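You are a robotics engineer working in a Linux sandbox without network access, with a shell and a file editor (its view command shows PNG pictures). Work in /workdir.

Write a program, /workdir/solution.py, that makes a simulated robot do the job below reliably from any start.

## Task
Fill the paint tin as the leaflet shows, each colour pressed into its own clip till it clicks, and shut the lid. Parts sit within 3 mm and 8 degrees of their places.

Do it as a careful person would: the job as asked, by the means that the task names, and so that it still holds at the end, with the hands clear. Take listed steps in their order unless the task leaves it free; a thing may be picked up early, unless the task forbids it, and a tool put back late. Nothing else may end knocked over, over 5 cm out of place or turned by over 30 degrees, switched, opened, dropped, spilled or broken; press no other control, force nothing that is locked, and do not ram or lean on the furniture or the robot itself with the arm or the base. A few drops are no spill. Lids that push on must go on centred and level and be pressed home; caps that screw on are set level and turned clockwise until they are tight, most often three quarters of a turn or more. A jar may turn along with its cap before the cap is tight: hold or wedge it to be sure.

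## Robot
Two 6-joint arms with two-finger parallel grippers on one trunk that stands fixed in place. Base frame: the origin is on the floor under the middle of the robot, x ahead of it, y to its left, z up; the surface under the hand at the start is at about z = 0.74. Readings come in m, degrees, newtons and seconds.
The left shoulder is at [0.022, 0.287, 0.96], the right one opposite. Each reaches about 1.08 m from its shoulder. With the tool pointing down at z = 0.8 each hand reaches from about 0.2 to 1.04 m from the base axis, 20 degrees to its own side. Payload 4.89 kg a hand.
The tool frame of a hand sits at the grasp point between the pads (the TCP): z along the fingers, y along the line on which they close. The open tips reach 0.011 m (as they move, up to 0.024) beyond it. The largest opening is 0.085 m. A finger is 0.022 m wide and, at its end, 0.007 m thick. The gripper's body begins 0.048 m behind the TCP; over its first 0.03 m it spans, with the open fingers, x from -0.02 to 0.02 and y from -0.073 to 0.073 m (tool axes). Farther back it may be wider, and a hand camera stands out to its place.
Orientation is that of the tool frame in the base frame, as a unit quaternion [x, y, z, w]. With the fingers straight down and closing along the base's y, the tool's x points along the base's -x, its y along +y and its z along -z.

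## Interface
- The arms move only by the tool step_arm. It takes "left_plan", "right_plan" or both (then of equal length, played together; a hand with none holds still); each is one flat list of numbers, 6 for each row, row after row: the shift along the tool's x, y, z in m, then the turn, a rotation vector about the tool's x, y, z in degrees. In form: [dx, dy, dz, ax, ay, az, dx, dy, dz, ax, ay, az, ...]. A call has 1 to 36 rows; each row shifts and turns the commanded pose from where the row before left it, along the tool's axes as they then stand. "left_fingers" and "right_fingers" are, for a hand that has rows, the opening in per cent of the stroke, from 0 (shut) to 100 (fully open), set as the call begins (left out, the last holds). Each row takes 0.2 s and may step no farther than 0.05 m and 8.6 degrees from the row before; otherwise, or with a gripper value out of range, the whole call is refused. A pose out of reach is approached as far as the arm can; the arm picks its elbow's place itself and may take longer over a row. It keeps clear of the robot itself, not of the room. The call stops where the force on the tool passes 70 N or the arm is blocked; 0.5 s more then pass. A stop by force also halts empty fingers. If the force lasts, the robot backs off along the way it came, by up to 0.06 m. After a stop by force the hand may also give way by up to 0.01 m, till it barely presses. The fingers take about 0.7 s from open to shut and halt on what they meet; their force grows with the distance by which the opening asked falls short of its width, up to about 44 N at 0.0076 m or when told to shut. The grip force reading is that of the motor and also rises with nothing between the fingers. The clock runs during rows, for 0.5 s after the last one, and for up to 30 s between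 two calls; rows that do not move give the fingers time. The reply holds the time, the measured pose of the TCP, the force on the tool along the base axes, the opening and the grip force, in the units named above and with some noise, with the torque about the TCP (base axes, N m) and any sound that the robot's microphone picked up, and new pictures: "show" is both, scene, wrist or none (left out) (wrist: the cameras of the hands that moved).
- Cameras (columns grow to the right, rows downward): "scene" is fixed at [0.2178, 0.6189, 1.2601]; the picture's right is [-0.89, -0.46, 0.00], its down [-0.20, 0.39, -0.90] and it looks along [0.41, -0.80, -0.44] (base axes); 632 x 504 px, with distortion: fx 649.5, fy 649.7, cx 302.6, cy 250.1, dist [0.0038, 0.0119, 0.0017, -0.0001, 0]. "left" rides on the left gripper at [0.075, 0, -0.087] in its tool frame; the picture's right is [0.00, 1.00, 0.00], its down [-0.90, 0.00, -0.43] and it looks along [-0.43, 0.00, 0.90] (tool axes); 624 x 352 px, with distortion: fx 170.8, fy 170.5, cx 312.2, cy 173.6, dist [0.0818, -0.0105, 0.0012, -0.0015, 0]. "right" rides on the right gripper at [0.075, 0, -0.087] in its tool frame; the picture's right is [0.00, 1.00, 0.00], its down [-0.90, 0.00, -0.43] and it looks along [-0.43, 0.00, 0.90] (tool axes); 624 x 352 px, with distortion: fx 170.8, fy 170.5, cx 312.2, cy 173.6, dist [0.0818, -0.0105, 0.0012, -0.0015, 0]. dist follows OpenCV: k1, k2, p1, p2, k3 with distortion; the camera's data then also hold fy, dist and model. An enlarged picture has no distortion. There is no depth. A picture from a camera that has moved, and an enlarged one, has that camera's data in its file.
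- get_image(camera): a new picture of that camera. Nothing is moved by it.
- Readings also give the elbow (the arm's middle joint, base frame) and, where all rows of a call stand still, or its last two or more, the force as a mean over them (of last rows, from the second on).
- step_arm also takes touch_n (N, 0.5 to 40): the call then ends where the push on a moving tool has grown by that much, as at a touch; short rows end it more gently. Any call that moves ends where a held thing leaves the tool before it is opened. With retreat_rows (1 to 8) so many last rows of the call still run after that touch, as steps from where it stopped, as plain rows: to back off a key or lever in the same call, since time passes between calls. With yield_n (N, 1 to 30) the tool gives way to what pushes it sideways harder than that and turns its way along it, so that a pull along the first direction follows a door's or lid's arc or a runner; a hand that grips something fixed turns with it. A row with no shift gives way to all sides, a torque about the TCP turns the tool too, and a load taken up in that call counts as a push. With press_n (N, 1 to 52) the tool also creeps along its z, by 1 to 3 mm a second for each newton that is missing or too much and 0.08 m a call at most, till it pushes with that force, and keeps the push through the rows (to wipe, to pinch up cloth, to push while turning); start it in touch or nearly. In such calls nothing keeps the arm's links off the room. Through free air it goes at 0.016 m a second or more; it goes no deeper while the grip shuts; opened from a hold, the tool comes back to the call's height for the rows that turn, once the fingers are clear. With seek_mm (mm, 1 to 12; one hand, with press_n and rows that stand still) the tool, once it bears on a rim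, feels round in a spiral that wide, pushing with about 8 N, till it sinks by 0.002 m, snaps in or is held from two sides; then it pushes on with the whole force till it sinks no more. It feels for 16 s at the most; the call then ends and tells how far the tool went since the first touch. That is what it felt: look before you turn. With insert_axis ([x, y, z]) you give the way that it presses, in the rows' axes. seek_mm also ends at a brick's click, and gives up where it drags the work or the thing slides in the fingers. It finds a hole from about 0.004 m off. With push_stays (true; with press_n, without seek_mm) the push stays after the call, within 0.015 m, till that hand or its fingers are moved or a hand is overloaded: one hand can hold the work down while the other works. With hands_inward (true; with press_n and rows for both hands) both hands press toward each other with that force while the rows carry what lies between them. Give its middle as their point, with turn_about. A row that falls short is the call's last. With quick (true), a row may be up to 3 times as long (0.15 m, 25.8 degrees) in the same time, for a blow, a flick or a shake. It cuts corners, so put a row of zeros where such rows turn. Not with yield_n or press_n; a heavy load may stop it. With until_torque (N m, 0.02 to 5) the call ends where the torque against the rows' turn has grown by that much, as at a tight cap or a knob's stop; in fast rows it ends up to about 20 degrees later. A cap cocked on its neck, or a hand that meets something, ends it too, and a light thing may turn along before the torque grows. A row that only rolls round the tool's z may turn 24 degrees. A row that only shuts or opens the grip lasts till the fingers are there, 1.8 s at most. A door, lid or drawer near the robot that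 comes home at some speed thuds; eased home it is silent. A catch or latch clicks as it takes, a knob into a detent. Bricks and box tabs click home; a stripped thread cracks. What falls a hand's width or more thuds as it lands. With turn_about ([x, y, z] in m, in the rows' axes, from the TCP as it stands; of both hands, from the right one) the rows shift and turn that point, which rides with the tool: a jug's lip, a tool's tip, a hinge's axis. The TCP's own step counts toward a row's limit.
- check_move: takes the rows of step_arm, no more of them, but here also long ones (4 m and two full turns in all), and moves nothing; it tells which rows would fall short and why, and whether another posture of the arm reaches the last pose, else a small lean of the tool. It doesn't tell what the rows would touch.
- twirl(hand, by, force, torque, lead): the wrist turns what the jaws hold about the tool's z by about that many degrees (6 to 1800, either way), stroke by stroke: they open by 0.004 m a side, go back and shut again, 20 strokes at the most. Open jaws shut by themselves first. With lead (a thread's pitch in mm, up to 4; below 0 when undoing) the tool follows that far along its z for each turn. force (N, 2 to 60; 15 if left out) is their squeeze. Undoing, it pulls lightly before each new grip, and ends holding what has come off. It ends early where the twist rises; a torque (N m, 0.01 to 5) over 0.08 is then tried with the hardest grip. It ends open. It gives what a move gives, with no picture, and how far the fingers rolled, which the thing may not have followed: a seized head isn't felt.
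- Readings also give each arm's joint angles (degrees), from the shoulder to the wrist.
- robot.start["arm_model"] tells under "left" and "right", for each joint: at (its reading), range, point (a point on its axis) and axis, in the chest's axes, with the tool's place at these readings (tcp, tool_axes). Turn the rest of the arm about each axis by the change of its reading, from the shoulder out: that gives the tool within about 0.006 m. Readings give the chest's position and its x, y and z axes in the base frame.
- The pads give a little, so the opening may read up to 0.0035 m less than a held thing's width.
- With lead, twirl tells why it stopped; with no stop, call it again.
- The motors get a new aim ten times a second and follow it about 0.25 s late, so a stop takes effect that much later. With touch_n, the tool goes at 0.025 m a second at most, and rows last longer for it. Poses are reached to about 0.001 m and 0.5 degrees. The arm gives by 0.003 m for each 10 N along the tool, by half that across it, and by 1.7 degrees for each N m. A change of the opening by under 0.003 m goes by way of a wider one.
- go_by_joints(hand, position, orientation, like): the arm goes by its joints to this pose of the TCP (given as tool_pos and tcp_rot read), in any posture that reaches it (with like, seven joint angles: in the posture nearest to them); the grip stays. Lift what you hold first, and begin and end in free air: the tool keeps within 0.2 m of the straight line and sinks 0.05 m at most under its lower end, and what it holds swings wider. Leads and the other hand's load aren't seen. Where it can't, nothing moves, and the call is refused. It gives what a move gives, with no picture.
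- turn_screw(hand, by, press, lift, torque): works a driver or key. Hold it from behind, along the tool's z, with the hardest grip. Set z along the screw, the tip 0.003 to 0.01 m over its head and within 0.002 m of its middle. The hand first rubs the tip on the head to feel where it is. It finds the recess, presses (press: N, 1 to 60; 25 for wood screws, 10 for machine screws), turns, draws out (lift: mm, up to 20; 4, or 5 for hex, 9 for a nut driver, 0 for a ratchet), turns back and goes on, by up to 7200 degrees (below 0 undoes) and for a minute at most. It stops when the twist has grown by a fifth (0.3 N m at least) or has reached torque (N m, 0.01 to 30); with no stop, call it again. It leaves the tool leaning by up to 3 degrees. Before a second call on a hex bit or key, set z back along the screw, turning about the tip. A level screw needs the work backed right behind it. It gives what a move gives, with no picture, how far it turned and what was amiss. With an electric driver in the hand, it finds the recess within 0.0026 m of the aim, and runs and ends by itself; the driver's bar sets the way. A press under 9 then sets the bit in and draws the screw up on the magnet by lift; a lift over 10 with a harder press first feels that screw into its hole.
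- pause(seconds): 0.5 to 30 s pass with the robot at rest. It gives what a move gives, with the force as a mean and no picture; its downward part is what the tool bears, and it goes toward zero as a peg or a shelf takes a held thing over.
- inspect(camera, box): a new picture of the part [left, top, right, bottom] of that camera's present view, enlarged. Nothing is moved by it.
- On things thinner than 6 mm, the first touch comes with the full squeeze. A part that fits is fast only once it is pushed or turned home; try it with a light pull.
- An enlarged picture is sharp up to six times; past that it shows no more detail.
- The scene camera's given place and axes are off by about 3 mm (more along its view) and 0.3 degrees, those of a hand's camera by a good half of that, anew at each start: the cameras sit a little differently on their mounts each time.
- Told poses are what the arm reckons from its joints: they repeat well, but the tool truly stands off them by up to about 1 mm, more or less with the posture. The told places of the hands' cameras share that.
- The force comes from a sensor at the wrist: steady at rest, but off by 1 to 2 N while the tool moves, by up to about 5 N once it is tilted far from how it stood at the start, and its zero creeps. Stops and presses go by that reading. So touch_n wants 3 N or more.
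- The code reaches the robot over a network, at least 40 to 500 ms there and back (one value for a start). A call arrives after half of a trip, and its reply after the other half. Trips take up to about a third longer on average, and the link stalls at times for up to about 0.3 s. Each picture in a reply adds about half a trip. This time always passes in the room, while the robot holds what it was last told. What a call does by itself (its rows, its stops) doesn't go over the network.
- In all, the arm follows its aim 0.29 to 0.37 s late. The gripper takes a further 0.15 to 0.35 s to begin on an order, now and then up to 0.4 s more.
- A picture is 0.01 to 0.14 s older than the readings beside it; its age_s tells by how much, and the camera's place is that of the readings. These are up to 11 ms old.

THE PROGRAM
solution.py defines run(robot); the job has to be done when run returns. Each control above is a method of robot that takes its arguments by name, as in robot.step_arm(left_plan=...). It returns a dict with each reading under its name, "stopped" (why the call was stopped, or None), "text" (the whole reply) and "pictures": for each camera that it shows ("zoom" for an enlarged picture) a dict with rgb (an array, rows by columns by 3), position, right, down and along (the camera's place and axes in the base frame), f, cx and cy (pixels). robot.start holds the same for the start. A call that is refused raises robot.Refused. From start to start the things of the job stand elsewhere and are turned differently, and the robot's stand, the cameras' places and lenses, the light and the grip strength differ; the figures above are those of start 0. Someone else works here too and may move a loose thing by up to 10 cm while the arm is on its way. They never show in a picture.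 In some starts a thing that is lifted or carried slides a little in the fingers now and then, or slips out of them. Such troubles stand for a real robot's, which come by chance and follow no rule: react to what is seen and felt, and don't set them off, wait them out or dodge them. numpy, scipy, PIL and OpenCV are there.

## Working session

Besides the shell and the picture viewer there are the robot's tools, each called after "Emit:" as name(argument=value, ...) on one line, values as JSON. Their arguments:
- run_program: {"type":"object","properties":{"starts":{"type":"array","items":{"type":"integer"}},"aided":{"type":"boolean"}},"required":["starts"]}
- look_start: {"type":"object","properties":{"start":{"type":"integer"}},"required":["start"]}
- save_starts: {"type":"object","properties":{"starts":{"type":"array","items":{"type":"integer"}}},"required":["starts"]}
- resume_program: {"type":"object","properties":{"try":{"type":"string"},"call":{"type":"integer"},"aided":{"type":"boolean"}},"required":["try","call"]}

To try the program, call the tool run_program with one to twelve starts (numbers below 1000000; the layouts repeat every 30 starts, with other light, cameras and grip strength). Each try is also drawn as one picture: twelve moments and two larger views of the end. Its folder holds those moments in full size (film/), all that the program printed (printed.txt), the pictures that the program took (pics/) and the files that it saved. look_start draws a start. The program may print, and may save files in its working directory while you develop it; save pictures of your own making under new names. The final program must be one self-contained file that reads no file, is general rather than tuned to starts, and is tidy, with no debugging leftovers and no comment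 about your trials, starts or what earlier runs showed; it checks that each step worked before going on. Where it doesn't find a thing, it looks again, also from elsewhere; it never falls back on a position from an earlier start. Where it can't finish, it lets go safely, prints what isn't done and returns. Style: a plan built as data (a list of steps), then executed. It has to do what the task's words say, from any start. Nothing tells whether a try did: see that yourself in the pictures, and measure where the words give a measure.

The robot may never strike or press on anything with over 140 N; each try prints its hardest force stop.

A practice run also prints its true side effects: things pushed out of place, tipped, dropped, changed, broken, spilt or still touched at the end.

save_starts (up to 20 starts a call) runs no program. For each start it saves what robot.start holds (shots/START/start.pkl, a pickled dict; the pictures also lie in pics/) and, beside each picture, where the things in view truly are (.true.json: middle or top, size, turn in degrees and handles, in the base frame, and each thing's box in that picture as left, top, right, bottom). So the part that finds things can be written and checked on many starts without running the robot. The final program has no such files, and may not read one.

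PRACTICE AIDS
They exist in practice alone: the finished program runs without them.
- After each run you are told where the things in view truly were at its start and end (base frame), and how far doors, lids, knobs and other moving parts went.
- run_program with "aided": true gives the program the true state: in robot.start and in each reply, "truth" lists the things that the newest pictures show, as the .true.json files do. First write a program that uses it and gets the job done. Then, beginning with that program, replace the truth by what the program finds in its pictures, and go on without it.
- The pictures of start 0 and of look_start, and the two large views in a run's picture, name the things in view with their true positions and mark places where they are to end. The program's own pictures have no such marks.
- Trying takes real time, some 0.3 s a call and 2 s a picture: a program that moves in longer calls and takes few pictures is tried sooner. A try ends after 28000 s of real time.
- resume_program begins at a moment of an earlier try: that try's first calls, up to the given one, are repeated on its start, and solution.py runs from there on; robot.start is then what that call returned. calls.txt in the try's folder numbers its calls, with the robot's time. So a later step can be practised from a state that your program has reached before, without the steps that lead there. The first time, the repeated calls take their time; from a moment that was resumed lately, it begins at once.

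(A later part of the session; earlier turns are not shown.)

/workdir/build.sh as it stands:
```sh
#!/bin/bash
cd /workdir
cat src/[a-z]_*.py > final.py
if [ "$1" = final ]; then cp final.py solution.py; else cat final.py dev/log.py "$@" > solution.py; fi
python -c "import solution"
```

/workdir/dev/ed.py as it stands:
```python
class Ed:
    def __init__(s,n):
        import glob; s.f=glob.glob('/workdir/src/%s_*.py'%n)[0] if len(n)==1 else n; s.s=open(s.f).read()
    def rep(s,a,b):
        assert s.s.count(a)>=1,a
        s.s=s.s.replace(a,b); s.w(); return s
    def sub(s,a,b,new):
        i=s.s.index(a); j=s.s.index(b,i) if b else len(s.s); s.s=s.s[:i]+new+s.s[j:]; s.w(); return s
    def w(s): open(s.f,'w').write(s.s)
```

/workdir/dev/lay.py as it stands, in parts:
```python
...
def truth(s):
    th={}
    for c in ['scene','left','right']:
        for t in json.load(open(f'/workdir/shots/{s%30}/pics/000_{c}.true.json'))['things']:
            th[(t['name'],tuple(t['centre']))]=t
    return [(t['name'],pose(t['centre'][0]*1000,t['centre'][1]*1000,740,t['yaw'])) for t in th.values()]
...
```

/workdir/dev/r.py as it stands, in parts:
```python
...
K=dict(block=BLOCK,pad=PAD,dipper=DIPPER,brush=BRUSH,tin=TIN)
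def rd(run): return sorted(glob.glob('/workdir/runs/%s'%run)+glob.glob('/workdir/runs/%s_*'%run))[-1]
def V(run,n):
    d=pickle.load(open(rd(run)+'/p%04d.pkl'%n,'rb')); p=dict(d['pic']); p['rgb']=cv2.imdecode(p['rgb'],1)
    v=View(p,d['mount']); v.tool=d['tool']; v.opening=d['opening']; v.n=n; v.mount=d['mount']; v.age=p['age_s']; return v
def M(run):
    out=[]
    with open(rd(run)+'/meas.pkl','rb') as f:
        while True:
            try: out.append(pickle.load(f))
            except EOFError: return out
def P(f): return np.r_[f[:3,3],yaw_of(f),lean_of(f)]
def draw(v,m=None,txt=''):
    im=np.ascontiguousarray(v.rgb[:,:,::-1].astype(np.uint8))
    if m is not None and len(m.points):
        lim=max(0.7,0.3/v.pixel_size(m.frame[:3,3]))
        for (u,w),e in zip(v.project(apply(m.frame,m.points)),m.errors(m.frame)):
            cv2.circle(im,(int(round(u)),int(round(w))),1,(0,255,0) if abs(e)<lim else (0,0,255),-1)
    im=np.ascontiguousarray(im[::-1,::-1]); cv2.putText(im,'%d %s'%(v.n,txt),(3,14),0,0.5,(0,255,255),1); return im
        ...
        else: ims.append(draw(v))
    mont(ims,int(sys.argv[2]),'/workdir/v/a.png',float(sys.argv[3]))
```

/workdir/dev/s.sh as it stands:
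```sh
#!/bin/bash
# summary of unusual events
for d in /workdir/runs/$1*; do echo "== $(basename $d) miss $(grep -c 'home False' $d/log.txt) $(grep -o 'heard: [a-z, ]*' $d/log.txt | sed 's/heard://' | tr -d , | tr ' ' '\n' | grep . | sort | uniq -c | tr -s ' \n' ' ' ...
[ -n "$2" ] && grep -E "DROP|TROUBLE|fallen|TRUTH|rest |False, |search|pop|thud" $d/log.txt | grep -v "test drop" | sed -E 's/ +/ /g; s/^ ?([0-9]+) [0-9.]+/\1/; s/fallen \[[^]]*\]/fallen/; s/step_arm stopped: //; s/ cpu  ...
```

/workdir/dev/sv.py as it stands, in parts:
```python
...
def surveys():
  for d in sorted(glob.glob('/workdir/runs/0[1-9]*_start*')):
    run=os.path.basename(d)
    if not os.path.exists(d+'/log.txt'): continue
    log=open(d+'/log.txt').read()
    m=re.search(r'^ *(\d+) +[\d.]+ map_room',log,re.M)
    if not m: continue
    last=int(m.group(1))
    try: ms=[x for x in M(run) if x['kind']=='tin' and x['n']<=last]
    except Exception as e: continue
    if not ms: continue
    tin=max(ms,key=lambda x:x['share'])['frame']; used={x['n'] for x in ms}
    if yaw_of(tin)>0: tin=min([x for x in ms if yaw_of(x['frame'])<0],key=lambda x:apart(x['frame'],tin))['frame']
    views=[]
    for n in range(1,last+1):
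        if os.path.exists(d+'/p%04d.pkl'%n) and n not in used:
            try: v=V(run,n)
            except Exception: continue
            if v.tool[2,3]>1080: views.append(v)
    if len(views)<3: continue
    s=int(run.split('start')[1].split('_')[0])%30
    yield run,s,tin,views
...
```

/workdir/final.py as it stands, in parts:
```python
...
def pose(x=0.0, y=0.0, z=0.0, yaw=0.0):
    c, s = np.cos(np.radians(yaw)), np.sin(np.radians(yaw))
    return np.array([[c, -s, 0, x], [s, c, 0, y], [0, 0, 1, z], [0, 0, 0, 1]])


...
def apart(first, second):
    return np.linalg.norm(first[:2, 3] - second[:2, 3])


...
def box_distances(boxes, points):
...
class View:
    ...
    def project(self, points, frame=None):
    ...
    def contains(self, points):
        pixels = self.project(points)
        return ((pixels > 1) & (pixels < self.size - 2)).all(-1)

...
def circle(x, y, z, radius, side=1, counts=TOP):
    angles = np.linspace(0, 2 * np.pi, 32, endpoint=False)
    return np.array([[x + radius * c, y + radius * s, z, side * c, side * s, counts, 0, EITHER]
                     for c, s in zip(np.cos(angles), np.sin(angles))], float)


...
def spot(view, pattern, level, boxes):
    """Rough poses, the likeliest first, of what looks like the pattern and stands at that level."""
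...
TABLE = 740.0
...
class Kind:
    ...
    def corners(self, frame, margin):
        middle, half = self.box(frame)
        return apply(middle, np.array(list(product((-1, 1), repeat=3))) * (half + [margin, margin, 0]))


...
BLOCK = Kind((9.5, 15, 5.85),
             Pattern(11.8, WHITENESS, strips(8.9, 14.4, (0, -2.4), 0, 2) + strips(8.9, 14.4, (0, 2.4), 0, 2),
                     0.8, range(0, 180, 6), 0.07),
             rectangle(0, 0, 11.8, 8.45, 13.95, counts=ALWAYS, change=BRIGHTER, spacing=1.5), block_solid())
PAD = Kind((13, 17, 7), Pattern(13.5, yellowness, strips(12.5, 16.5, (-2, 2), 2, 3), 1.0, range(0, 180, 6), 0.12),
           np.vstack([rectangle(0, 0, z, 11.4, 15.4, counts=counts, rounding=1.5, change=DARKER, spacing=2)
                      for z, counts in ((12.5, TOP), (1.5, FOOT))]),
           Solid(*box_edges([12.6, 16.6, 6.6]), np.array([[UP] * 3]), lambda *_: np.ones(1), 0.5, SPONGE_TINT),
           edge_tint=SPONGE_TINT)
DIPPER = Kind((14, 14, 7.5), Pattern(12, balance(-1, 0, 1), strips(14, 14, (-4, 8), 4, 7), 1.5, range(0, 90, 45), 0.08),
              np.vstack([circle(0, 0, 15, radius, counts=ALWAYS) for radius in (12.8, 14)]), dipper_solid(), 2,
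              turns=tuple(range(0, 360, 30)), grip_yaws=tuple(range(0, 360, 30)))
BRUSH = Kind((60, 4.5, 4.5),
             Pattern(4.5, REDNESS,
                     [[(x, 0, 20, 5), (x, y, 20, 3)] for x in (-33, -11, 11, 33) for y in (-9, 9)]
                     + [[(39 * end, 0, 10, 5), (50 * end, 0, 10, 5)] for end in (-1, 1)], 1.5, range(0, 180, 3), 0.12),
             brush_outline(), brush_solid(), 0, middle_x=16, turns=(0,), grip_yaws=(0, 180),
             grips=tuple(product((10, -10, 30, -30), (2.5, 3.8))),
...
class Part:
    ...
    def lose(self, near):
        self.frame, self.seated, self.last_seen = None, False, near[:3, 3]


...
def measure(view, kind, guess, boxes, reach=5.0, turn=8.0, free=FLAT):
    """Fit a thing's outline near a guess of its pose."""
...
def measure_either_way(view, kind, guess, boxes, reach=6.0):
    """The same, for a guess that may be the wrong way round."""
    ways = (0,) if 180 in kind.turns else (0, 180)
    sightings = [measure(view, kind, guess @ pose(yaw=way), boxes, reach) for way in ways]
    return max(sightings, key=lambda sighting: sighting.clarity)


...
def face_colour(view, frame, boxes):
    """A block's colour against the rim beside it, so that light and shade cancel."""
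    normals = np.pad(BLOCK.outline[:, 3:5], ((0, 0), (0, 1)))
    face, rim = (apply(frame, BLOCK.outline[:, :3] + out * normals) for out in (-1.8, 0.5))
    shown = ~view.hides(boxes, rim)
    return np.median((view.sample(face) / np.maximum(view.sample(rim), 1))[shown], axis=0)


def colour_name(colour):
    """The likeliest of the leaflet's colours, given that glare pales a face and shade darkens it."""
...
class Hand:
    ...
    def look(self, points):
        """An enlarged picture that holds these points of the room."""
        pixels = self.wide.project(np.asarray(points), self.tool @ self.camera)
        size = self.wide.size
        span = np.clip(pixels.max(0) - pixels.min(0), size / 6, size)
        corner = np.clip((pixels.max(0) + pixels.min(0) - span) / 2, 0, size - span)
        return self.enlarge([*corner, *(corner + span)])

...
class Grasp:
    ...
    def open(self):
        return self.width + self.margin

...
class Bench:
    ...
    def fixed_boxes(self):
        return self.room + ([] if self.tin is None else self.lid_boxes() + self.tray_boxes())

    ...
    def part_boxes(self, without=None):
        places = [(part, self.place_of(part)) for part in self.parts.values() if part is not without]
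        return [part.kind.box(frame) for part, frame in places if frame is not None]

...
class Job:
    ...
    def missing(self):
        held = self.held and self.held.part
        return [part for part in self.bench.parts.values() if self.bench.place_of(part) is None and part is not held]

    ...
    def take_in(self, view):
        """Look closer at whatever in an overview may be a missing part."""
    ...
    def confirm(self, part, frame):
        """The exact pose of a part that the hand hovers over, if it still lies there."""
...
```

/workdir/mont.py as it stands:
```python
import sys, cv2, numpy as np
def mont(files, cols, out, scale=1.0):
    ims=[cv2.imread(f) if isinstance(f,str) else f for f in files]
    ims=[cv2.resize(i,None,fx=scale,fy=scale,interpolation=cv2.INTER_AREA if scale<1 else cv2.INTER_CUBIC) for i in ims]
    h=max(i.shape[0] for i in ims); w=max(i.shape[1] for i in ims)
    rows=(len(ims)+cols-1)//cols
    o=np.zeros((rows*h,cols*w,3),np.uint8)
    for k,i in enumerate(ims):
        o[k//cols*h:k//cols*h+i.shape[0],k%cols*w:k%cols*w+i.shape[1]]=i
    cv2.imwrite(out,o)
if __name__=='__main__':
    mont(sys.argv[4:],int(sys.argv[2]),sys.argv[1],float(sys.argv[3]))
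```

Emit:
run_program(starts=[84,76,69,74,13,10], aided=true)

```text
start 84: the program ran to its end; ended at 186 s after 59 calls; force stops 0; side effects: none; picture: runs/024_start84/film.png
truly, at the start (base frame, m): paint tin middle [0.617, -0.149, 0.747], turned -88.0 degrees; travel brush middle [0.515, -0.068, 0.754], turned -90.0 degrees; dabbing pad middle [0.438, -0.06, 0.747], turned -140.0 degrees; water dipper middle [0.745, -0.336, 0.747], turned 81.0 degrees; watercolour block middle [0.732, -0.249, 0.746], turned -104.0 degrees; watercolour block middle [0.386, -0.168, 0.746], turned -30.0 degrees; watercolour block middle [0.52, -0.228, 0.746], turned 84.0 degrees; watercolour block middle [0.733, 0.036, 0.746], turned 9.0 degrees; watercolour block middle [0.564, 0.114, 0.746], turned -135.0 degrees; watercolour block middle [0.733, -0.423, 0.746], turned 154.0 degrees; watercolour block middle [0.561, 0.026, 0.746], turned -33.0 degrees; watercolour block middle [0.602, -0.328, 0.746], turned -74.0 degrees; watercolour block middle [0.537, -0.3, 0.746], turned -179.0 degrees; watercolour block middle [0.494, -0.322, 0.746], turned -167.0 degrees; watercolour block middle [0.666, 0.1, 0.746], turned 171.0 degrees; watercolour block middle [0.594, -0.393, 0.746], turned -83.0 degrees
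truly, at the end (base frame, m): paint tin middle [0.617, -0.149, 0.747], turned -88.0 degrees; travel brush middle [0.515, -0.068, 0.754], turned -90.0 degrees; dabbing pad middle [0.438, -0.06, 0.747], turned -140.0 degrees; water dipper middle [0.745, -0.336, 0.747], turned 81.0 degrees; watercolour block middle [0.732, -0.249, 0.746], turned -104.0 degrees; watercolour block middle [0.386, -0.168, 0.746], turned -30.0 degrees; watercolour block middle [0.52, -0.228, 0.746], turned 84.0 degrees; watercolour block middle [0.733, 0.036, 0.746], turned 9.0 degrees; watercolour block middle [0.564, 0.114, 0.746], turned -135.0 degrees; watercolour block middle [0.733, -0.423, 0.746], turned 154.0 degrees; watercolour block middle [0.561, 0.026, 0.746], turned -33.0 degrees; watercolour block middle [0.602, -0.328, 0.746], turned -74.0 degrees; watercolour block middle [0.537, -0.3, 0.746], turned -179.0 degrees; watercolour block middle [0.494, -0.322, 0.746], turned -167.0 degrees; watercolour block middle [0.666, 0.1, 0.746], turned 171.0 degrees; watercolour block middle [0.594, -0.393, 0.746], turned -83.0 degrees
Stopped: not found: black. Not done: find the parts; press the yellow block into its clip; press the orange block into its clip; press the red block into its clip; press the pink block into its clip; press the purple block into its clip; press the blue block into its clip; press the teal block into its clip; press the green block into its clip; press the tan block into its clip; press the brown block into its clip; press the grey block into its clip; press the black block into its clip; put the dipper in its place; put the pad in its place; put the brush in its place; look the tray over; shut the lid.

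start 76: the program ran to its end; ended at 1270 s after 592 calls; force stops 0; side effects: none; picture: runs/024_start76/film.png
truly, at the start (base frame, m): paint tin middle [0.741, -0.244, 0.747], turned -87.0 degrees; travel brush middle [0.617, -0.214, 0.754], turned -93.0 degrees; dabbing pad middle [0.556, -0.267, 0.747], turned -131.0 degrees; water dipper middle [0.655, -0.446, 0.747], turned 66.0 degrees; watercolour block middle [0.672, -0.389, 0.746], turned 96.0 degrees; watercolour block middle [0.888, 0.053, 0.746], turned -127.0 degrees; watercolour block middle [0.605, -0.504, 0.746], turned -51.0 degrees; watercolour block middle [0.74, -0.007, 0.746], turned 175.0 degrees; watercolour block middle [0.549, 0.003, 0.746], turned 47.0 degrees; watercolour block middle [0.796, -0.451, 0.746], turned 143.0 degrees; watercolour block middle [0.541, -0.078, 0.746], turned 99.0 degrees; watercolour block middle [0.635, -0.111, 0.746], turned 158.0 degrees; watercolour block middle [0.737, 0.094, 0.746], turned 79.0 degrees; watercolour block middle [0.716, -0.439, 0.746], turned 97.0 degrees; watercolour block middle [0.591, -0.045, 0.746], turned -178.0 degrees; watercolour block middle [0.748, -0.058, 0.746], turned -47.0 degrees
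truly, at the end (base frame, m): paint tin middle [0.739, -0.244, 0.747], turned -87.0 degrees; travel brush middle [0.738, -0.229, 0.752], turned -87.0 degrees; dabbing pad middle [0.772, -0.314, 0.752], turned 93.0 degrees; water dipper middle [0.713, -0.317, 0.753], turned 14.0 degrees; watercolour block middle [0.768, -0.168, 0.752], turned -87.0 degrees; watercolour block middle [0.769, -0.19, 0.752], turned -88.0 degrees; watercolour block middle [0.77, -0.213, 0.752], turned 93.0 degrees; watercolour block middle [0.771, -0.235, 0.752], turned 93.0 degrees; watercolour block middle [0.773, -0.257, 0.752], turned 94.0 degrees; watercolour block middle [0.774, -0.28, 0.752], turned 92.0 degrees; watercolour block middle [0.702, -0.172, 0.752], turned 94.0 degrees; watercolour block middle [0.703, -0.194, 0.752], turned -87.0 degrees; watercolour block middle [0.704, -0.216, 0.752], turned 93.0 degrees; watercolour block middle [0.705, -0.239, 0.752], turned -88.0 degrees; watercolour block middle [0.707, -0.261, 0.752], turned 92.0 degrees; watercolour block middle [0.708, -0.284, 0.752], turned -87.0 degrees
pink: test drop; trying again
purple: test drop; trying again
purple: the fingers did not close on it; trying again
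blue: test drop; trying again
teal: test drop; trying again
brown: test drop; trying again
grey: test drop; trying again
dipper: test drop; trying again
pad: test drop; trying again
brush: test drop; trying again

start 69: the program ran to its end; ended at 2139 s after 871 calls; force stops 0; side effects: none; picture: runs/024_start69/film.png
truly, at the start (base frame, m): paint tin middle [0.753, -0.155, 0.747], turned 159.0 degrees; travel brush middle [0.576, -0.075, 0.754], turned -118.0 degrees; dabbing pad middle [0.801, 0.095, 0.747], turned -99.0 degrees; water dipper middle [0.472, -0.007, 0.747], turned 124.0 degrees; watercolour block middle [0.6, -0.307, 0.746], turned 67.0 degrees; watercolour block middle [0.61, 0.056, 0.746], turned 100.0 degrees; watercolour block middle [0.694, -0.353, 0.746], turned -21.0 degrees; watercolour block middle [0.7, 0.015, 0.746], turned 27.0 degrees; watercolour block middle [0.707, 0.152, 0.746], turned -176.0 degrees; watercolour block middle [0.709, -0.464, 0.746], turned -17.0 degrees; watercolour block middle [0.66, 0.08, 0.746], turned -100.0 degrees; watercolour block middle [0.775, -0.345, 0.746], turned -74.0 degrees; watercolour block middle [0.772, 0.199, 0.746], turned 105.0 degrees; watercolour block middle [0.729, -0.276, 0.746], turned -174.0 degrees; watercolour block middle [0.562, 0.108, 0.746], turned -163.0 degrees; watercolour block middle [0.585, -0.181, 0.746], turned 145.0 degrees
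truly, at the end (base frame, m): paint tin middle [0.756, -0.156, 0.747], turned 158.0 degrees; travel brush middle [0.769, -0.161, 0.752], turned 158.0 degrees; dabbing pad middle [0.678, -0.156, 0.752], turned 159.0 degrees; water dipper middle [0.7, -0.102, 0.753], turned -124.0 degrees; watercolour block middle [0.812, -0.214, 0.752], turned -22.0 degrees; watercolour block middle [0.791, -0.206, 0.752], turned -22.0 degrees; watercolour block middle [0.77, -0.197, 0.752], turned -22.0 degrees; watercolour block middle [0.75, -0.189, 0.752], turned 158.0 degrees; watercolour block middle [0.729, -0.181, 0.752], turned 159.0 degrees; watercolour block middle [0.708, -0.173, 0.752], turned 158.0 degrees; watercolour block middle [0.836, -0.153, 0.752], turned 159.0 degrees; watercolour block middle [0.795, -0.136, 0.752], turned 158.0 degrees; watercolour block middle [0.753, -0.119, 0.752], turned 158.0 degrees; watercolour block middle [0.732, -0.111, 0.752], turned -22.0 degrees
truly, parts that move: paint tin lid turns from 0 (shut) to 112 (open) degrees: 112 at the start, 68.8 to 112 on the way, 68.8 at the end
red: test drop; trying again
pink: test drop; trying again
pink: stopped in row 11 (right hand): the held thing left the tool; trying again
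pink: stopped in row 5 (right hand): the held thing left the tool; trying again
purple: test drop; trying again
blue: the fingers did not close on it; trying again
blue: test drop; trying again
teal: test drop; trying again
green: test drop; trying again
brown: test drop; trying again
pad: test drop; trying again

start 74: the program ran to its end; ended at 1177 s after 558 calls; force stops 0; side effects: none; picture: runs/024_start74/film.png
truly, at the start (base frame, m): paint tin middle [0.868, -0.094, 0.747], turned -76.0 degrees; travel brush middle [0.722, -0.139, 0.754], turned -72.0 degrees; dabbing pad middle [0.588, -0.162, 0.747], turned -136.0 degrees; water dipper middle [0.794, -0.322, 0.747], turned 70.0 degrees; watercolour block middle [0.911, -0.248, 0.746], turned 39.0 degrees; watercolour block middle [0.824, 0.117, 0.746], turned 95.0 degrees; watercolour block middle [0.704, -0.416, 0.746], turned 69.0 degrees; watercolour block middle [0.574, 0.001, 0.746], turned -121.0 degrees; watercolour block middle [0.701, 0.111, 0.746], turned 157.0 degrees; watercolour block middle [0.654, -0.321, 0.746], turned -179.0 degrees; watercolour block middle [0.826, 0.061, 0.746], turned -133.0 degrees; watercolour block middle [0.854, -0.328, 0.746], turned 171.0 degrees; watercolour block middle [0.648, -0.025, 0.746], turned 75.0 degrees; watercolour block middle [0.743, -0.341, 0.746], turned 133.0 degrees; watercolour block middle [0.651, -0.094, 0.746], turned 83.0 degrees; watercolour block middle [0.657, 0.061, 0.746], turned -20.0 degrees
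truly, at the end (base frame, m): paint tin middle [0.868, -0.096, 0.747], turned -76.0 degrees; travel brush middle [0.864, -0.081, 0.752], turned -77.0 degrees; dabbing pad middle [0.914, -0.158, 0.752], turned 104.0 degrees; water dipper middle [0.856, -0.172, 0.753], turned 2.0 degrees; watercolour block middle [0.881, -0.016, 0.752], turned 104.0 degrees; watercolour block middle [0.887, -0.037, 0.752], turned 104.0 degrees; watercolour block middle [0.892, -0.059, 0.752], turned 104.0 degrees; watercolour block middle [0.898, -0.081, 0.752], turned 104.0 degrees; watercolour block middle [0.904, -0.103, 0.752], turned 104.0 degrees; watercolour block middle [0.909, -0.124, 0.752], turned 105.0 degrees; watercolour block middle [0.817, -0.032, 0.752], turned -76.0 degrees; watercolour block middle [0.823, -0.054, 0.752], turned -76.0 degrees; watercolour block middle [0.829, -0.075, 0.752], turned 103.0 degrees; watercolour block middle [0.834, -0.097, 0.752], turned 104.0 degrees; watercolour block middle [0.84, -0.119, 0.752], turned -76.0 degrees; watercolour block middle [0.845, -0.141, 0.752], turned -76.0 degrees
yellow: test drop; trying again
purple: test drop; trying again
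tan: test drop; trying again
brown: the fingers did not close on it; trying again
grey: test drop; trying again
dipper: test drop; trying again
pad: test drop; trying again
brush: test drop; trying again

start 13: the program ran to its end; ended at 1977 s after 819 calls; force stops 0; side effects: none; picture: runs/024_start13/film.png
truly, at the start (base frame, m): paint tin middle [0.694, -0.134, 0.747], turned -82.0 degrees; travel brush middle [0.578, -0.118, 0.754], turned -100.0 degrees; dabbing pad middle [0.552, 0.091, 0.747], turned -50.0 degrees; water dipper middle [0.542, -0.282, 0.747], turned 57.0 degrees; watercolour block middle [0.461, -0.039, 0.746], turned -29.0 degrees; watercolour block middle [0.613, 0.195, 0.746], turned -179.0 degrees; watercolour block middle [0.415, -0.261, 0.746], turned 167.0 degrees; watercolour block middle [0.573, -0.023, 0.746], turned -80.0 degrees; watercolour block middle [0.652, -0.306, 0.746], turned -111.0 degrees; watercolour block middle [0.572, -0.345, 0.746], turned -79.0 degrees; watercolour block middle [0.634, 0.027, 0.746], turned 71.0 degrees; watercolour block middle [0.491, -0.194, 0.746], turned -7.0 degrees; watercolour block middle [0.405, 0.033, 0.746], turned -154.0 degrees; watercolour block middle [0.819, -0.274, 0.746], turned 78.0 degrees; watercolour block middle [0.449, -0.085, 0.746], turned -86.0 degrees; watercolour block middle [0.8, -0.318, 0.746], turned -118.0 degrees
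truly, at the end (base frame, m): paint tin middle [0.705, -0.133, 0.747], turned -78.0 degrees; travel brush middle [0.701, -0.12, 0.752], turned -79.0 degrees; dabbing pad middle [0.748, -0.197, 0.752], turned -78.0 degrees; water dipper middle [0.69, -0.21, 0.753], turned -32.0 degrees; watercolour block middle [0.722, -0.054, 0.752], turned -78.0 degrees; watercolour block middle [0.727, -0.076, 0.752], turned -78.0 degrees; watercolour block middle [0.731, -0.098, 0.752], turned -78.0 degrees; watercolour block middle [0.736, -0.12, 0.752], turned 101.0 degrees; watercolour block middle [0.74, -0.142, 0.752], turned 102.0 degrees; watercolour block middle [0.745, -0.164, 0.752], turned 102.0 degrees; watercolour block middle [0.658, -0.068, 0.752], turned 101.0 degrees; watercolour block middle [0.662, -0.089, 0.752], turned 101.0 degrees; watercolour block middle [0.667, -0.111, 0.752], turned -79.0 degrees; watercolour block middle [0.671, -0.133, 0.752], turned 102.0 degrees; watercolour block middle [0.676, -0.155, 0.752], turned -78.0 degrees; watercolour block middle [0.68, -0.177, 0.752], turned 101.0 degrees
yellow: test drop; trying again
red: test drop; trying again
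pink: test drop; trying again
purple: it does not sit in the fingers as it was taken; trying again
purple: the fingers did not close on it; trying again
purple: the fingers did not close on it; trying again
purple: test drop; trying again
blue: stopped in row 11 (right hand): the held thing left the tool; trying again
blue: the fingers did not close on it; trying again
blue: the fingers did not close on it; trying again
blue: the fingers did not close on it; trying again
blue: the fingers did not close on it; trying again
blue: the fingers did not close on it; trying again
blue: the fingers did not close on it; trying again
blue: test drop; trying again
teal: test drop; trying again
green: test drop; trying again
black: test drop; trying again
dipper: test drop; trying again

start 10: the program ran to its end; ended at 1454 s after 613 calls; force stops 0; side effects: none; picture: runs/024_start10/film.png
truly, at the start (base frame, m): paint tin middle [0.624, -0.113, 0.747], turned -86.0 degrees; travel brush middle [0.523, -0.152, 0.754], turned -87.0 degrees; dabbing pad middle [0.447, -0.044, 0.747], turned -163.0 degrees; water dipper middle [0.578, 0.027, 0.747], turned -124.0 degrees; watercolour block middle [0.468, -0.232, 0.746], turned -97.0 degrees; watercolour block middle [0.535, 0.187, 0.746], turned 153.0 degrees; watercolour block middle [0.68, -0.334, 0.746], turned -166.0 degrees; watercolour block middle [0.336, -0.006, 0.746], turned 134.0 degrees; watercolour block middle [0.63, 0.081, 0.746], turned 178.0 degrees; watercolour block middle [0.407, -0.303, 0.746], turned 60.0 degrees; watercolour block middle [0.556, 0.105, 0.746], turned 9.0 degrees; watercolour block middle [0.513, -0.35, 0.746], turned 67.0 degrees; watercolour block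 middle [0.556, -0.297, 0.746], turned 70.0 degrees; watercolour block middle [0.344, -0.144, 0.746], turned -13.0 degrees; watercolour block middle [0.774, 0.16, 0.746], turned 101.0 degrees; watercolour block middle [0.721, -0.258, 0.746], turned -152.0 degrees
truly, at the end (base frame, m): paint tin middle [0.626, -0.115, 0.747], turned -85.0 degrees; travel brush middle [0.625, -0.098, 0.752], turned -84.0 degrees; dabbing pad middle [0.661, -0.184, 0.752], turned 94.0 degrees; water dipper middle [0.602, -0.189, 0.753], turned 144.0 degrees; watercolour block middle [0.653, -0.038, 0.752], turned -85.0 degrees; watercolour block middle [0.655, -0.061, 0.752], turned 94.0 degrees; watercolour block middle [0.657, -0.083, 0.752], turned -85.0 degrees; watercolour block middle [0.659, -0.105, 0.752], turned 94.0 degrees; watercolour block middle [0.66, -0.128, 0.752], turned -86.0 degrees; watercolour block middle [0.662, -0.15, 0.752], turned -85.0 degrees; watercolour block middle [0.587, -0.044, 0.752], turned 95.0 degrees; watercolour block middle [0.589, -0.066, 0.752], turned 94.0 degrees; watercolour block middle [0.591, -0.088, 0.752], turned 94.0 degrees; watercolour block middle [0.593, -0.111, 0.752], turned 94.0 degrees; watercolour block middle [0.595, -0.133, 0.752], turned 95.0 degrees; watercolour block middle [0.596, -0.155, 0.752], turned 95.0 degrees
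orange: test drop; trying again
pink: test drop; trying again
pink: the fingers did not close on it; trying again
blue: test drop; trying again
dipper: test drop; trying again
brush: test drop; trying again
```

```bash
cd /workdir/dev && grep -E "colour|room|identify block q \[0\.[0-5]" ../runs/024_start84/log.txt | sed -E 's/ +/ /g' | cut -c1-130; cat > t20.py <<'E'
from r import *
run=sys.argv[1]
pt=np.array([[float(sys.argv[2]),float(sys.argv[3]),751.]])
ims=[]
for f in sorted(glob.glob(rd(run)+'/p0*.pkl')):
    n=int(f[-8:-4]); v=V(run,n)
    if v.contains(pt)[0]:
        g=spot(v,replace(BLOCK.pattern,least=0.01),TABLE,[]); g2=spot(v,BLOCK.pattern,TABLE,[])
        print(n,P(v.tool),v.project(pt),[[i for i,x in enumerate(gg) if np.linalg.norm(x[:2,3]-pt[0,:2])<8] for gg in (g,g2)],len(g2))
        im=draw(v); u,w=v.project(pt)[0]; cv2.circle(im,(int(im.shape[1]-u),int(im.shape[0]-w)),25,(0,0,255),1); ims.append(im)
mont(ims[:6],3,'/workdir/v/a.png',0.7)
E
python t20.py 024_start84 594 -393
```

```text
 10 22.6 map_room cpu 4
 10 22.6 room [(array([ 887.57, -146.03, 862.5 ]), array([ 20, 216, 153])), (array([ 617.75, -747.53, 740. ]), array([ 100, 1000, 
 13 32.1 colour [0.91 0.51 0.3 ] orange [ 387. -168.68]
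 14 32.1 colour [0.41 0.28 0.21] brown [ 494.31 -323.34]
 15 32.1 colour [0.72 0.25 0.24] red [ 520.67 -229.13]
 16 32.1 colour [0.48 0.32 0.6 ] purple [564.83 112.92]
 17 32.1 colour [0.81 0.68 0.49] tan [ 538.31 -301.09]
 18 32.1 colour [0.26 0.59 0.6 ] teal [562.44 24.47]
 24 45.3 colour [0.37 0.55 0.34] green [ 602.93 -327.06]
 25 45.3 colour [0.25 0.34 0.69] blue [ 734.16 -422.28]
 28 56.0 colour [0.56 0.56 0.59] grey [664.48 98.94]
 29 56.0 colour [0.91 0.51 0.67] pink [731.93 34.99]
 48 137.4 colour [0.91 0.77 0.17] yellow [ 733.48 -249.6 ]
3 [ 429.8  -329.28  970.5     0.14    0.24] [[245.76 114.7 ]] [[0], [0]] 6
5 [ 700.33 -180.91 1090.31    0.1     0.19] [[122.71 124.27]] [[1], [1]] 9
8 [ 700.39 -391.31 1090.1     0.01   15.06] [[309.28  15.71]] [[], []] 3
12 [ 475.24 -150.01 1000.11    0.14    0.11] [[104.67 336.81]] [[], []] 6
17 [ 475.24 -149.9  1000.12    0.14    0.12] [[ 88.41 326.4 ]] [[], []] 3
21 [ 475.24 -149.9  1000.12    0.14    0.12] [[301.88 203.75]] [[2], [2]] 3
23 [ 550.3  -375.05 1000.1    89.97    0.23] [[267.25 218.04]] [[0], [0]] 5
34 [ 699.65 -449.8   998.84   90.18    0.27] [[406.94 288.06]] [[0], [0]] 2
40 [ 699.77 -226.38  999.51   -0.34    0.21] [[123.63 119.93]] [[1], [1]] 7
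52 [ 550.57 -450.08  999.56   90.05    0.35] [[272.37 287.76]] [[0], [0]] 2
```

View /workdir/v/a.png

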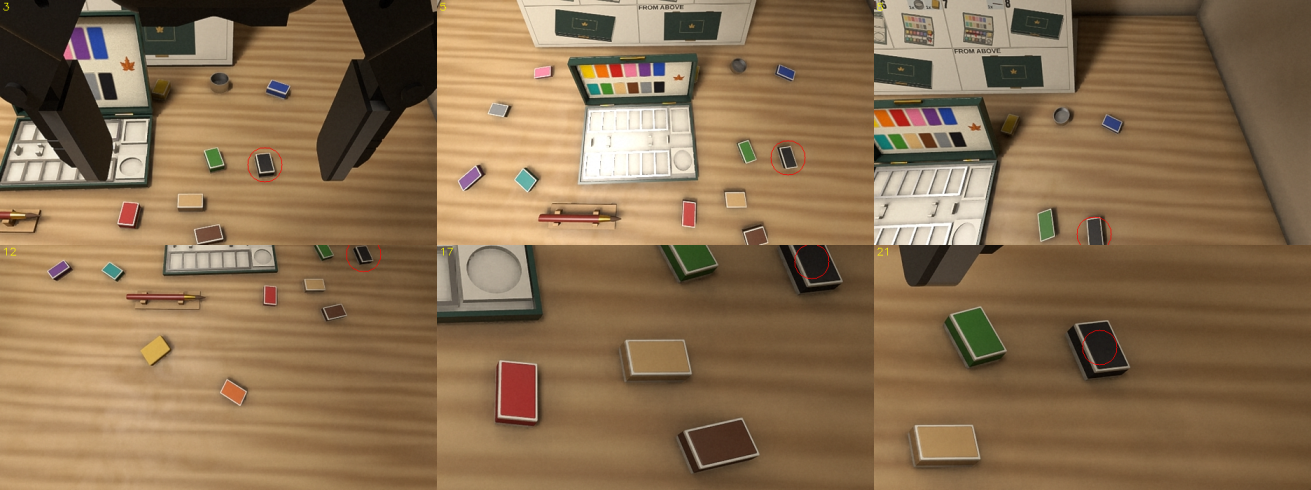

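```bash
cd /workdir/dev && grep -E "identify (dipper|pad|brush)" ../runs/024_start84/log.txt | sed -E 's/ +/ /g' | cut -c1-130; cat > t27.py <<'E'
from r import *
import os
NM=dict(block='watercolour block',pad='dabbing pad',dipper='water dipper',brush='travel brush')
rows=[]
for d in sorted(glob.glob('/workdir/runs/0[1-9]*_start*')):
    run=os.path.basename(d)
    if not os.path.exists(d+'/meas.pkl') or run<'012': continue
    s=int(run.split('start')[1].split('_')[0]); 
    ms=M(run)
    conf=[m for m in ms if m['who'] in('confirm','pick') and m['share']>0.7]
    for m in ms:
        if m['who']=='identify' and m['kind'] in ('dipper','pad'):
            true=any(c['kind']==m['kind'] and apart(c['frame'],m['frame'])<6 for c in conf) or (s<30 and any(n==NM[m['kind']] and apart(p,m['frame'])<6 for n,p in truth(s)))
            v=V(run,m['n']); x=measure(v,K[m['kind']],m['guess'],m['boxes'],*m['a'])
            rows.append((m['kind'],true,round(min(x.shares),2),round(np.mean(x.shares),2),round(x.clarity,1),run,m['n']))
pickle.dump(rows,open('/tmp/rows.pkl','wb'))
for k in ('dipper','pad'):
    for t in (True,False):
        r=sorted([x for x in rows if x[0]==k and x[1]==t],key=lambda x:x[2],reverse=not t)
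        print(k,t,len(r),' '.join('%.2f/%.2f/%.1f %s:%d |'%x[2:] for x in r[:12]).replace('_start','s'))
E
python t27.py
```

```text
 19 32.1 measure identify brush q [1. 0.62] [516.27 -53.83 749.9 89.52 0. ] d [-0.66 -2.74 0. 0. 0. -0.48]
 19 32.1 measure identify brush q [1. 0.96] [516.26 -52.98 749.9 -90.53 0. ] d [-0.19 2.73 0. 0. 0. -0.53]
 20 32.1 measure identify pad q [1. 1.] [439.11 -61.01 740. 39.53 0. ] d [ 0.4 0.13 0. 0. 0. -2.47]
 21 32.1 measure identify dipper q [0.67 0.56] [ 592.39 -388.5 740. 45. 0. ] d [ 4.74 -3.35 0. 0. 0. 0. ]
dipper True 36 0.75/0.82/3.2 015s4:21 | 0.75/0.82/3.2 017s39:19 | 0.75/0.82/3.4 017s53:20 | 0.78/0.81/3.2 015s2:23 | 0.81/0.88/3.4 015s7:24 | 0.81/0.89/3.6 017s37:24 | 0.81/0.82/3.2 024s69:19 | 0.83/0.89/3.9 013s0:27 | 0.83/0.89/3.9 014s0:28 | 0.83/0.88/3.4 015s1:23 | 0.83/0.85/3.2 017s33:25 | 0.86/0.92/3.8 016s22:27 |
dipper False 5 0.89/0.93/3.2 022s76:20 | 0.81/0.83/3.3 022s69:19 | 0.56/0.61/2.8 024s84:21 | 0.28/0.33/1.8 014s0:22 | 0.17/0.19/2.4 016s17:20 |
pad True 39 0.09/0.13/0.7 022s87:19 | 0.54/0.77/2.9 022s79:19 | 0.54/0.77/2.8 022s79:31 | 0.56/0.78/2.9 016s17:36 | 0.72/0.86/3.0 020s11:25 | 0.72/0.86/3.5 022s87:31 | 0.81/0.91/3.2 024s76:19 | 0.84/0.90/3.0 015s5:19 | 0.84/0.86/2.9 017s35:19 | 1.00/1.00/3.3 013s0:31 | 1.00/1.00/3.3 014s0:32 | 1.00/1.00/3.6 015s1:22 |
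pad False 4 1.00/1.00/3.0 022s69:31 | 1.00/1.00/3.1 022s88:20 | 1.00/1.00/3.5 024s84:20 | 0.75/0.88/3.2 022s76:19 |
```

```bash
cd /workdir/dev && cat > /tmp/e.py <<'E'
from ed import Ed
f=Ed('f')
f.sub("    def take_in(self, view):","    def confirm(",'''    def take_in(self, view):
        """Look closer at whatever in an overview may be a missing part; the most distinctive kinds come first."""
        bench, kinds = self.bench, (BLOCK, BRUSH, PAD, DIPPER)
        blinds = bench.fixed_boxes() + [(bench.tin, np.array([96, 60, 16]))]
        for rank, kind in enumerate(kinds):
            guesses = spot(view, kind.pattern, TABLE + kind.level, blinds) if self.missing(kind) else []
            for guess in guesses[:16]:
                known = bench.part_boxes(without=[part for part in bench.parts.values() if part.kind in kinds[rank + 1:]])
                known += [] if kind is BRUSH else bench.brush_rest
                if self.missing(kind) and box_distances(known, guess[:3, 3]) > 8:
                    self.identify(kind, guess)

    def identify(self, kind, guess):
        bench = self.bench
        view, blinds = self.hand.look(kind.corners(guess, 35 if kind is BRUSH else 10)), bench.fixed_boxes()
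        sighting = measure_either_way(view, kind, guess, blinds)
        if not sighting.clear:
            return
        for other in bench.parts.values():
            if other.frame is not None and not other.seated and apart(other.frame, sighting.frame) < 12:
                other.lose(near=other.frame)
        part = bench.parts[kind.name or colour_name(face_colour(view, sighting.frame, blinds))]
        if not part.seated:
            part.frame = sighting.frame
        if kind is BRUSH and not bench.brush_rest:
            bench.brush_rest = [(sighting.frame @ pose(kind.middle_x, 0, -2.4), np.array([50, 15, 7.5]))]

''')
E
grep -n "levels\|without" ../src/*.py | cut -c1-170; grep -h "identify block" ../runs/0[12]*/log.txt | sed -E 's/.*q \[([^]]*)\].*/\1/' | awk '$1>0.4&&$2>0.4&&($1+$2)<1.75{printf "%s,%s ",$1,$2}'; echo; grep -h "identify brush" ../runs/02*/log.txt | sed -E 's/.*q \[([^]]*)\].*/\1/' | awk '{printf "%s,%s ",$1,$2}'; echo; ./s.sh 024_start13 v
```

```text
../src/c_things.py:44:    levels: tuple = (0.0,)  # at which it may lie over the table
../src/c_things.py:124:             lowest=2.8, seat_lean=20.0, levels=(9.9, 0.0))
../src/d_hands.py:143:        """The poses on the straight way from one pose to another, without the first."""
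../src/e_bench.py:136:    def part_boxes(self, without=None):
../src/e_bench.py:137:        places = [(part, self.place_of(part)) for part in self.parts.values() if part is not without]
../src/e_bench.py:140:    def boxes(self, without=None):
../src/e_bench.py:141:        rest = [] if without is self.parts['brush'] else self.brush_rest
../src/e_bench.py:142:        return self.fixed_boxes() + rest + self.part_boxes(without)
../src/e_bench.py:168:        boxes = [box for box in self.boxes(without=part)
../src/f_job.py:61:    def blinds(self, without=None):
../src/f_job.py:63:        boxes = self.bench.room + self.bench.lid_boxes() + self.bench.part_boxes(without) + self.hand.finger_boxes()
../src/f_job.py:64:        if self.held and self.held.part is not without:
../src/f_job.py:171:            for guess in spot(view, kind.pattern, TABLE + kind.levels[0], bench.fixed_boxes() + [tray])[:16]:
../src/f_job.py:233:        sighting = measure(self.hand.look(part.kind.corners(seat, 10)), part.kind, seat, self.blinds(without=part), 4)
0.66,1. 0.55,0.58 
1.,0.6 1.,0.99 1.,0.63 0.67,0.93 0.5,0.62 0.5,0.94 1.,0.65 0.5,0.68 1.,0.69 1.,0.94 1.,0.75 1.,0.97 0.83,0.68 1.,0.96 1.,0.66 1.,0.93 1.,0.6 1.,0.97 1.,0.78 1.,0.99 0.83,0.81 0.83,0.99 0.67,0.66 1.,0.91 1.,0.62 1.,0.99 1.,0.79 1.,0.99 1.,0.54 1.,0.91 0.5,0.51 1.,0.91 0.83,0.68 1.,0.99 1.,0.63 1.,0.99 1.,0.54 1.,0.99 1.,0.68 1.,0.94 1.,0.62 1.,0.99 1.,0.75 1.,0.99 1.,0.62 1.,0.96 
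== 024_start13 miss 0  12 snap 1 thud  lid 24.5  ight True [-1.05 -0.13 -0.23] 
10 search 400
45 DROP yellow 0.82
55 fallen score 0.98 [700. -59.46 755.98] tilt 3
56 TRUTH err [-1. 0.54 0.98] tilt 0 in tin [-72. 16. 16.] seated False
56 pick (yellow, right, np.float64(30.000000000000004), lean 0, False, 37, rest 1)
76 fallen score 0.95 [ 574.54 -225.03 747.26] tilt 5
77 TRUTH err [-0.46 -0.03 -0.15] tilt 0 in tin [ 75. -130. 6.] seated False
129 DROP red -0.43
140 fallen score 0.98 [721.61 -99.56 753.88] tilt 7
141 TRUTH err [-1.39 1.44 0.88] tilt 0 in tin [-30. 33. 14.] seated True
161 DROP pink 0.12
172 fallen score 0.94 [ 721.53 -122.72 753.48] tilt 6
173 TRUTH err [-0.47 0.28 0.48] tilt 8 in tin [-7. 30. 13.] seated False
173 pick (pink, right, np.float64(30.0), lean 0, False, 42, rest 1)
193 fallen score 0.97 [ 725.21 -274.52 746.69] tilt 1
194 TRUTH err [-0.79 1.48 -0.15] tilt 0 in tin [144. 13. 6.] seated False
224 TROUBLE insert it does not sit in the fingers as it was taken
234 fallen score 0.92 [ 697.44 -170.08 753.58] tilt 10
235 TRUTH err [-0.56 -0.08 0.58] tilt 7 in tin [37. -1. 14.] seated False
235 pick (purple, right, np.float64(30.0), lean 0, False, 33, rest 1)
242 TROUBLE pick the fingers did not close on it
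251 fallen score 0.91 [ 704.88 -167.32 753.67] tilt 4
252 TRUTH err [-1.12 -0.32 0.67] tilt 8 in tin [35. -1. 14.] seated False
252 pick (purple, right, np.float64(30.000000000000004), lean 0, False, 33, rest 1)
259 TROUBLE pick the fingers did not close on it
268 fallen score 0.93 [ 711.38 -164.78 751.98] tilt 3
269 TRUTH err [-1.62 0.22 0.98] tilt 0 in tin [34. -1. 12.] seated False
269 pick (purple, right, np.float64(30.000000000000004), lean 0, False, 40, rest 1)
289 fallen score 1.03 [ 749.08 -273.53 746.67] tilt 9
290 TRUTH err [-0.92 1.47 -0.15] tilt 0 in tin [148. 14. 6.] seated False
304 DROP purple -0.58
315 fallen score 0.97 [ 739.63 -139.83 753.44] tilt 8
316 TRUTH err [-1.37 1.17 0.44] tilt 0 in tin [15. 33. 13.] seated True
331 TROUBLE insert stopped in row 11 (right hand): the held thing left the tool
341 fallen score 0.80 [ 733.35 -117.83 761.1 ] tilt 148
342 TRUTH err [-2.65 1.17 9.1 ] tilt 0 in tin [-7. 31. 21.] seated False
342 pick (blue, right, np.float64(30.000000000000004), lean 13, False, 202, rest 0)
349 TROUBLE pick the fingers did not close on it
358 fallen score 0.81 [725.63 -73.31 761.14] tilt 148
359 TRUTH err [-1.37 1.69 9.14] tilt 0 in tin [-53. 32. 21.] seated False
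359 pick (blue, right, np.float64(33.89533664561994), lean 18, False, 442, rest -1)
366 TROUBLE pick the fingers did not close on it
375 fallen score 0.84 [ 734.35 -118.73 761.23] tilt 147
376 TRUTH err [-1.65 0.27 9.23] tilt 0 in tin [-6. 32. 21.] seated False
376 pick (blue, right, np.float64(30.000000000000004), lean 12, False, 219, rest 0)
383 TROUBLE pick the fingers did not close on it
392 fallen score 0.81 [725.54 -73.45 761.11] tilt 147
393 TRUTH err [-1.46 1.55 9.11] tilt 0 in tin [-52. 32. 21.] seated False
393 pick (blue, right, np.float64(33.89533664561995), lean 18, False, 442, rest -1)
400 TROUBLE pick the fingers did not close on it
409 fallen score 0.83 [ 733.83 -118.82 761.27] tilt 145
410 TRUTH err [-2.17 0.18 9.27] tilt 0 in tin [-6. 31. 21.] seated False
410 pick (blue, right, np.float64(30.0), lean 10, False, 250, rest 0)
417 TROUBLE pick the fingers did not close on it
426 fallen score 0.79 [725.28 -73.17 761.09] tilt 150
427 search 130 3
438 TROUBLE pick the fingers did not close on it
447 fallen score 0.73 [ 695.86 -345.46 746.7 ] tilt 3
448 search 130 3
465 DROP blue 0.26
476 fallen score 0.95 [ 737.15 -163.66 754.73] tilt 11
477 TRUTH err [-0.85 0.34 0.73] tilt 9 in tin [39. 26. 15.] seated False
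477 pick (blue, right, np.float64(30.000000000000004), lean 15, False, 48, rest 1)
497 fallen score 1.04 [ 749.79 -274.3 747.06] tilt 11
498 TRUTH err [-1.21 1.7 -0.15] tilt 0 in tin [150. 17. 6.] seated False
531 DROP teal 0.01
542 fallen score 0.98 [656.7 -65.05 753.39] tilt 8
543 TRUTH err [-1.3 0.95 0.39] tilt 0 in tin [-75. -33. 13.] seated True
563 DROP green 0.73
574 fallen score 0.94 [ 661.56 -120.23 755.48] tilt 178
575 TRUTH err [-1.44 0.77 0.48] tilt 180 in tin [-19. -39. 15.] seated False
575 pick (green, right, np.float64(19.000000000000007), lean 45, False, 242, rest 0)
595 fallen score 0.96 [649.53 -0.49 755.32] tilt 90
596 TRUTH err [-1.47 0.51 0. ] tilt 90 in tin [-139. -27. 15.] seated False
596 pick (green, right, np.float64(19.000000000000004), lean 45, False, 47, rest 1)
616 fallen score 1.00 [649.05 0.36 747.14] tilt 3
617 TRUTH err [-0.95 1.36 -0.15] tilt 0 in tin [-140. -27. 6.] seated False
707 DROP black -0.12
718 fallen score 0.98 [ 678.81 -175.68 753.04] tilt 10
719 TRUTH err [-1.19 1.32 0.04] tilt 0 in tin [ 38. -33. 13.] seated True
739 DROP dipper 0.42
750 fallen score 1.02 [ 688.9 -209.72 753.65] tilt 2
751 TRUTH err [-1.1 0.28 0.65] tilt 0 in tin [ 73. -30. 14.] seated True
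812 None [heard: thud] [ 648.3 -144.9 778. ] [0.9, 0.8, 1.1] 0.0437
```

```bash
cd /workdir && sed -n 235,243p runs/024_start13/calls.txt; cat > dev/x1.py <<'E'


def run(robot):
    def shot(n):
        r=robot.inspect(camera='right',box=[232,60,392,150]); cv2.imwrite('x%d.png'%n,r['pictures']['zoom']['rgb'][::-1,::-1,::-1])
    print(robot.start['right_tool_pos'],robot.start['right_opening'])
    shot(0)
    r=robot.step_arm(right_plan=[0]*6,right_fingers=0); print(r['text'][:900]); shot(1)
E
./build.sh dev/x1.py
```

```text
235 533.3 s get_image
236 539.7 s step_arm
237 541.3 s step_arm
238 542.6 s step_arm
239 545.0 s step_arm
240 546.7 s step_arm
241 548.2 s step_arm
242 550.2 s step_arm
243 554.4 s step_arm
```

Emit:
resume_program(try="024_start13", call=239)

```text
start 13: the program ran to its end; ended at 547 s after 3 calls; force stops 0; side effects: paint purple is still touched; picture: runs/025_start13/film.png
truly, at the start (base frame, m): paint tin middle [0.694, -0.134, 0.747], turned -82.0 degrees; travel brush middle [0.578, -0.118, 0.754], turned -100.0 degrees; dabbing pad middle [0.552, 0.091, 0.747], turned -50.0 degrees; water dipper middle [0.542, -0.282, 0.747], turned 57.0 degrees; watercolour block middle [0.461, -0.039, 0.746], turned -29.0 degrees; watercolour block middle [0.613, 0.195, 0.746], turned -179.0 degrees; watercolour block middle [0.415, -0.261, 0.746], turned 167.0 degrees; watercolour block middle [0.573, -0.023, 0.746], turned -80.0 degrees; watercolour block middle [0.652, -0.306, 0.746], turned -111.0 degrees; watercolour block middle [0.572, -0.345, 0.746], turned -79.0 degrees; watercolour block middle [0.634, 0.027, 0.746], turned 71.0 degrees; watercolour block middle [0.491, -0.194, 0.746], turned -7.0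 degrees; watercolour block middle [0.405, 0.033, 0.746], turned -154.0 degrees; watercolour block middle [0.819, -0.274, 0.746], turned 78.0 degrees; watercolour block middle [0.449, -0.085, 0.746], turned -86.0 degrees; watercolour block middle [0.8, -0.318, 0.746], turned -118.0 degrees
truly, at the end (base frame, m): paint tin middle [0.701, -0.134, 0.747], turned -80.0 degrees; travel brush middle [0.578, -0.118, 0.754], turned -100.0 degrees; dabbing pad middle [0.552, 0.091, 0.747], turned -50.0 degrees; water dipper middle [0.542, -0.282, 0.747], turned 57.0 degrees; watercolour block middle [0.72, -0.055, 0.752], turned -80.0 degrees; watercolour block middle [0.724, -0.077, 0.752], turned -80.0 degrees; watercolour block middle [0.728, -0.099, 0.752], turned -80.0 degrees; watercolour block middle [0.732, -0.121, 0.752], turned 100.0 degrees; watercolour block middle [0.707, -0.168, 0.751], turned -80.0 degrees; watercolour block middle [0.572, -0.345, 0.746], turned -79.0 degrees; watercolour block middle [0.634, 0.027, 0.746], turned 71.0 degrees; watercolour block middle [0.491, -0.194, 0.746], turned -7.0 degrees; watercolour block middle [0.405, 0.033, 0.746], turned -154.0 degrees; watercolour block middle [0.819, -0.274, 0.746], turned 78.0 degrees; watercolour block middle [0.449, -0.085, 0.746], turned -86.0 degrees; watercolour block middle [0.8, -0.318, 0.746], turned -118.0 degrees
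[0.6977, -0.1702, 0.7783] 0.0403
time: 546.9
left_tool_pos: [0.3797, 0.4203, 1.1799]
left_tcp_rot: [0.0, 1.0, 0.0, 0.001]
left_force: [-0.1, 0.3, 0.1]
left_mean force: [0.05, 0.43, -0.02]
left_ft_torque: [-0.02, -0.02, 0.02]
left_opening: 0.0853
left_finger_force: 0.0
left_joint angles: [-24.9, -27.0, 0.0, 104.8, 77.8, 90.0, -24.9]
left_elbow: [-0.1121, 0.3329, 1.3391]
right_tool_pos: [0.6973, -0.1702, 0.7809]
right_tcp_rot: [0.615, 0.789, -0.001, 0.002]
right_force: [-2.8, -0.3, 7.0]
right_mean force: [-2.84, -0.18, 5.67]
right_ft_torque: [0.01, 0.07, 0.02]
right_opening: 0.0
right_finger_force: 30.6
right_joint angles: [10.2, 40.7, 0.0, 90.7, 131.5, 90.3, 86.1]
right_elbow: [0.3319, -0.364, 1.2819]
right joints allow a turn about the tool's z of: [80.0, -260.0]
chest position: [-0.0002, 0.0, 0.9599]
chest axes: [[1.0, 0.0, 0.0003], [0.0, 1.0, 0.0], [-0.0003, 0.0, 1.0]]
```

```bash
cd /workdir/dev && python - <<'E'
from r import *
mont([cv2.imread('../runs/025_start13/x%d.png'%i) for i in (0,1)]+[draw(V('024_start13',n)) for n in (230,341)],2,'../v/a.png',0.9)
E
```

```text
(no output)
```

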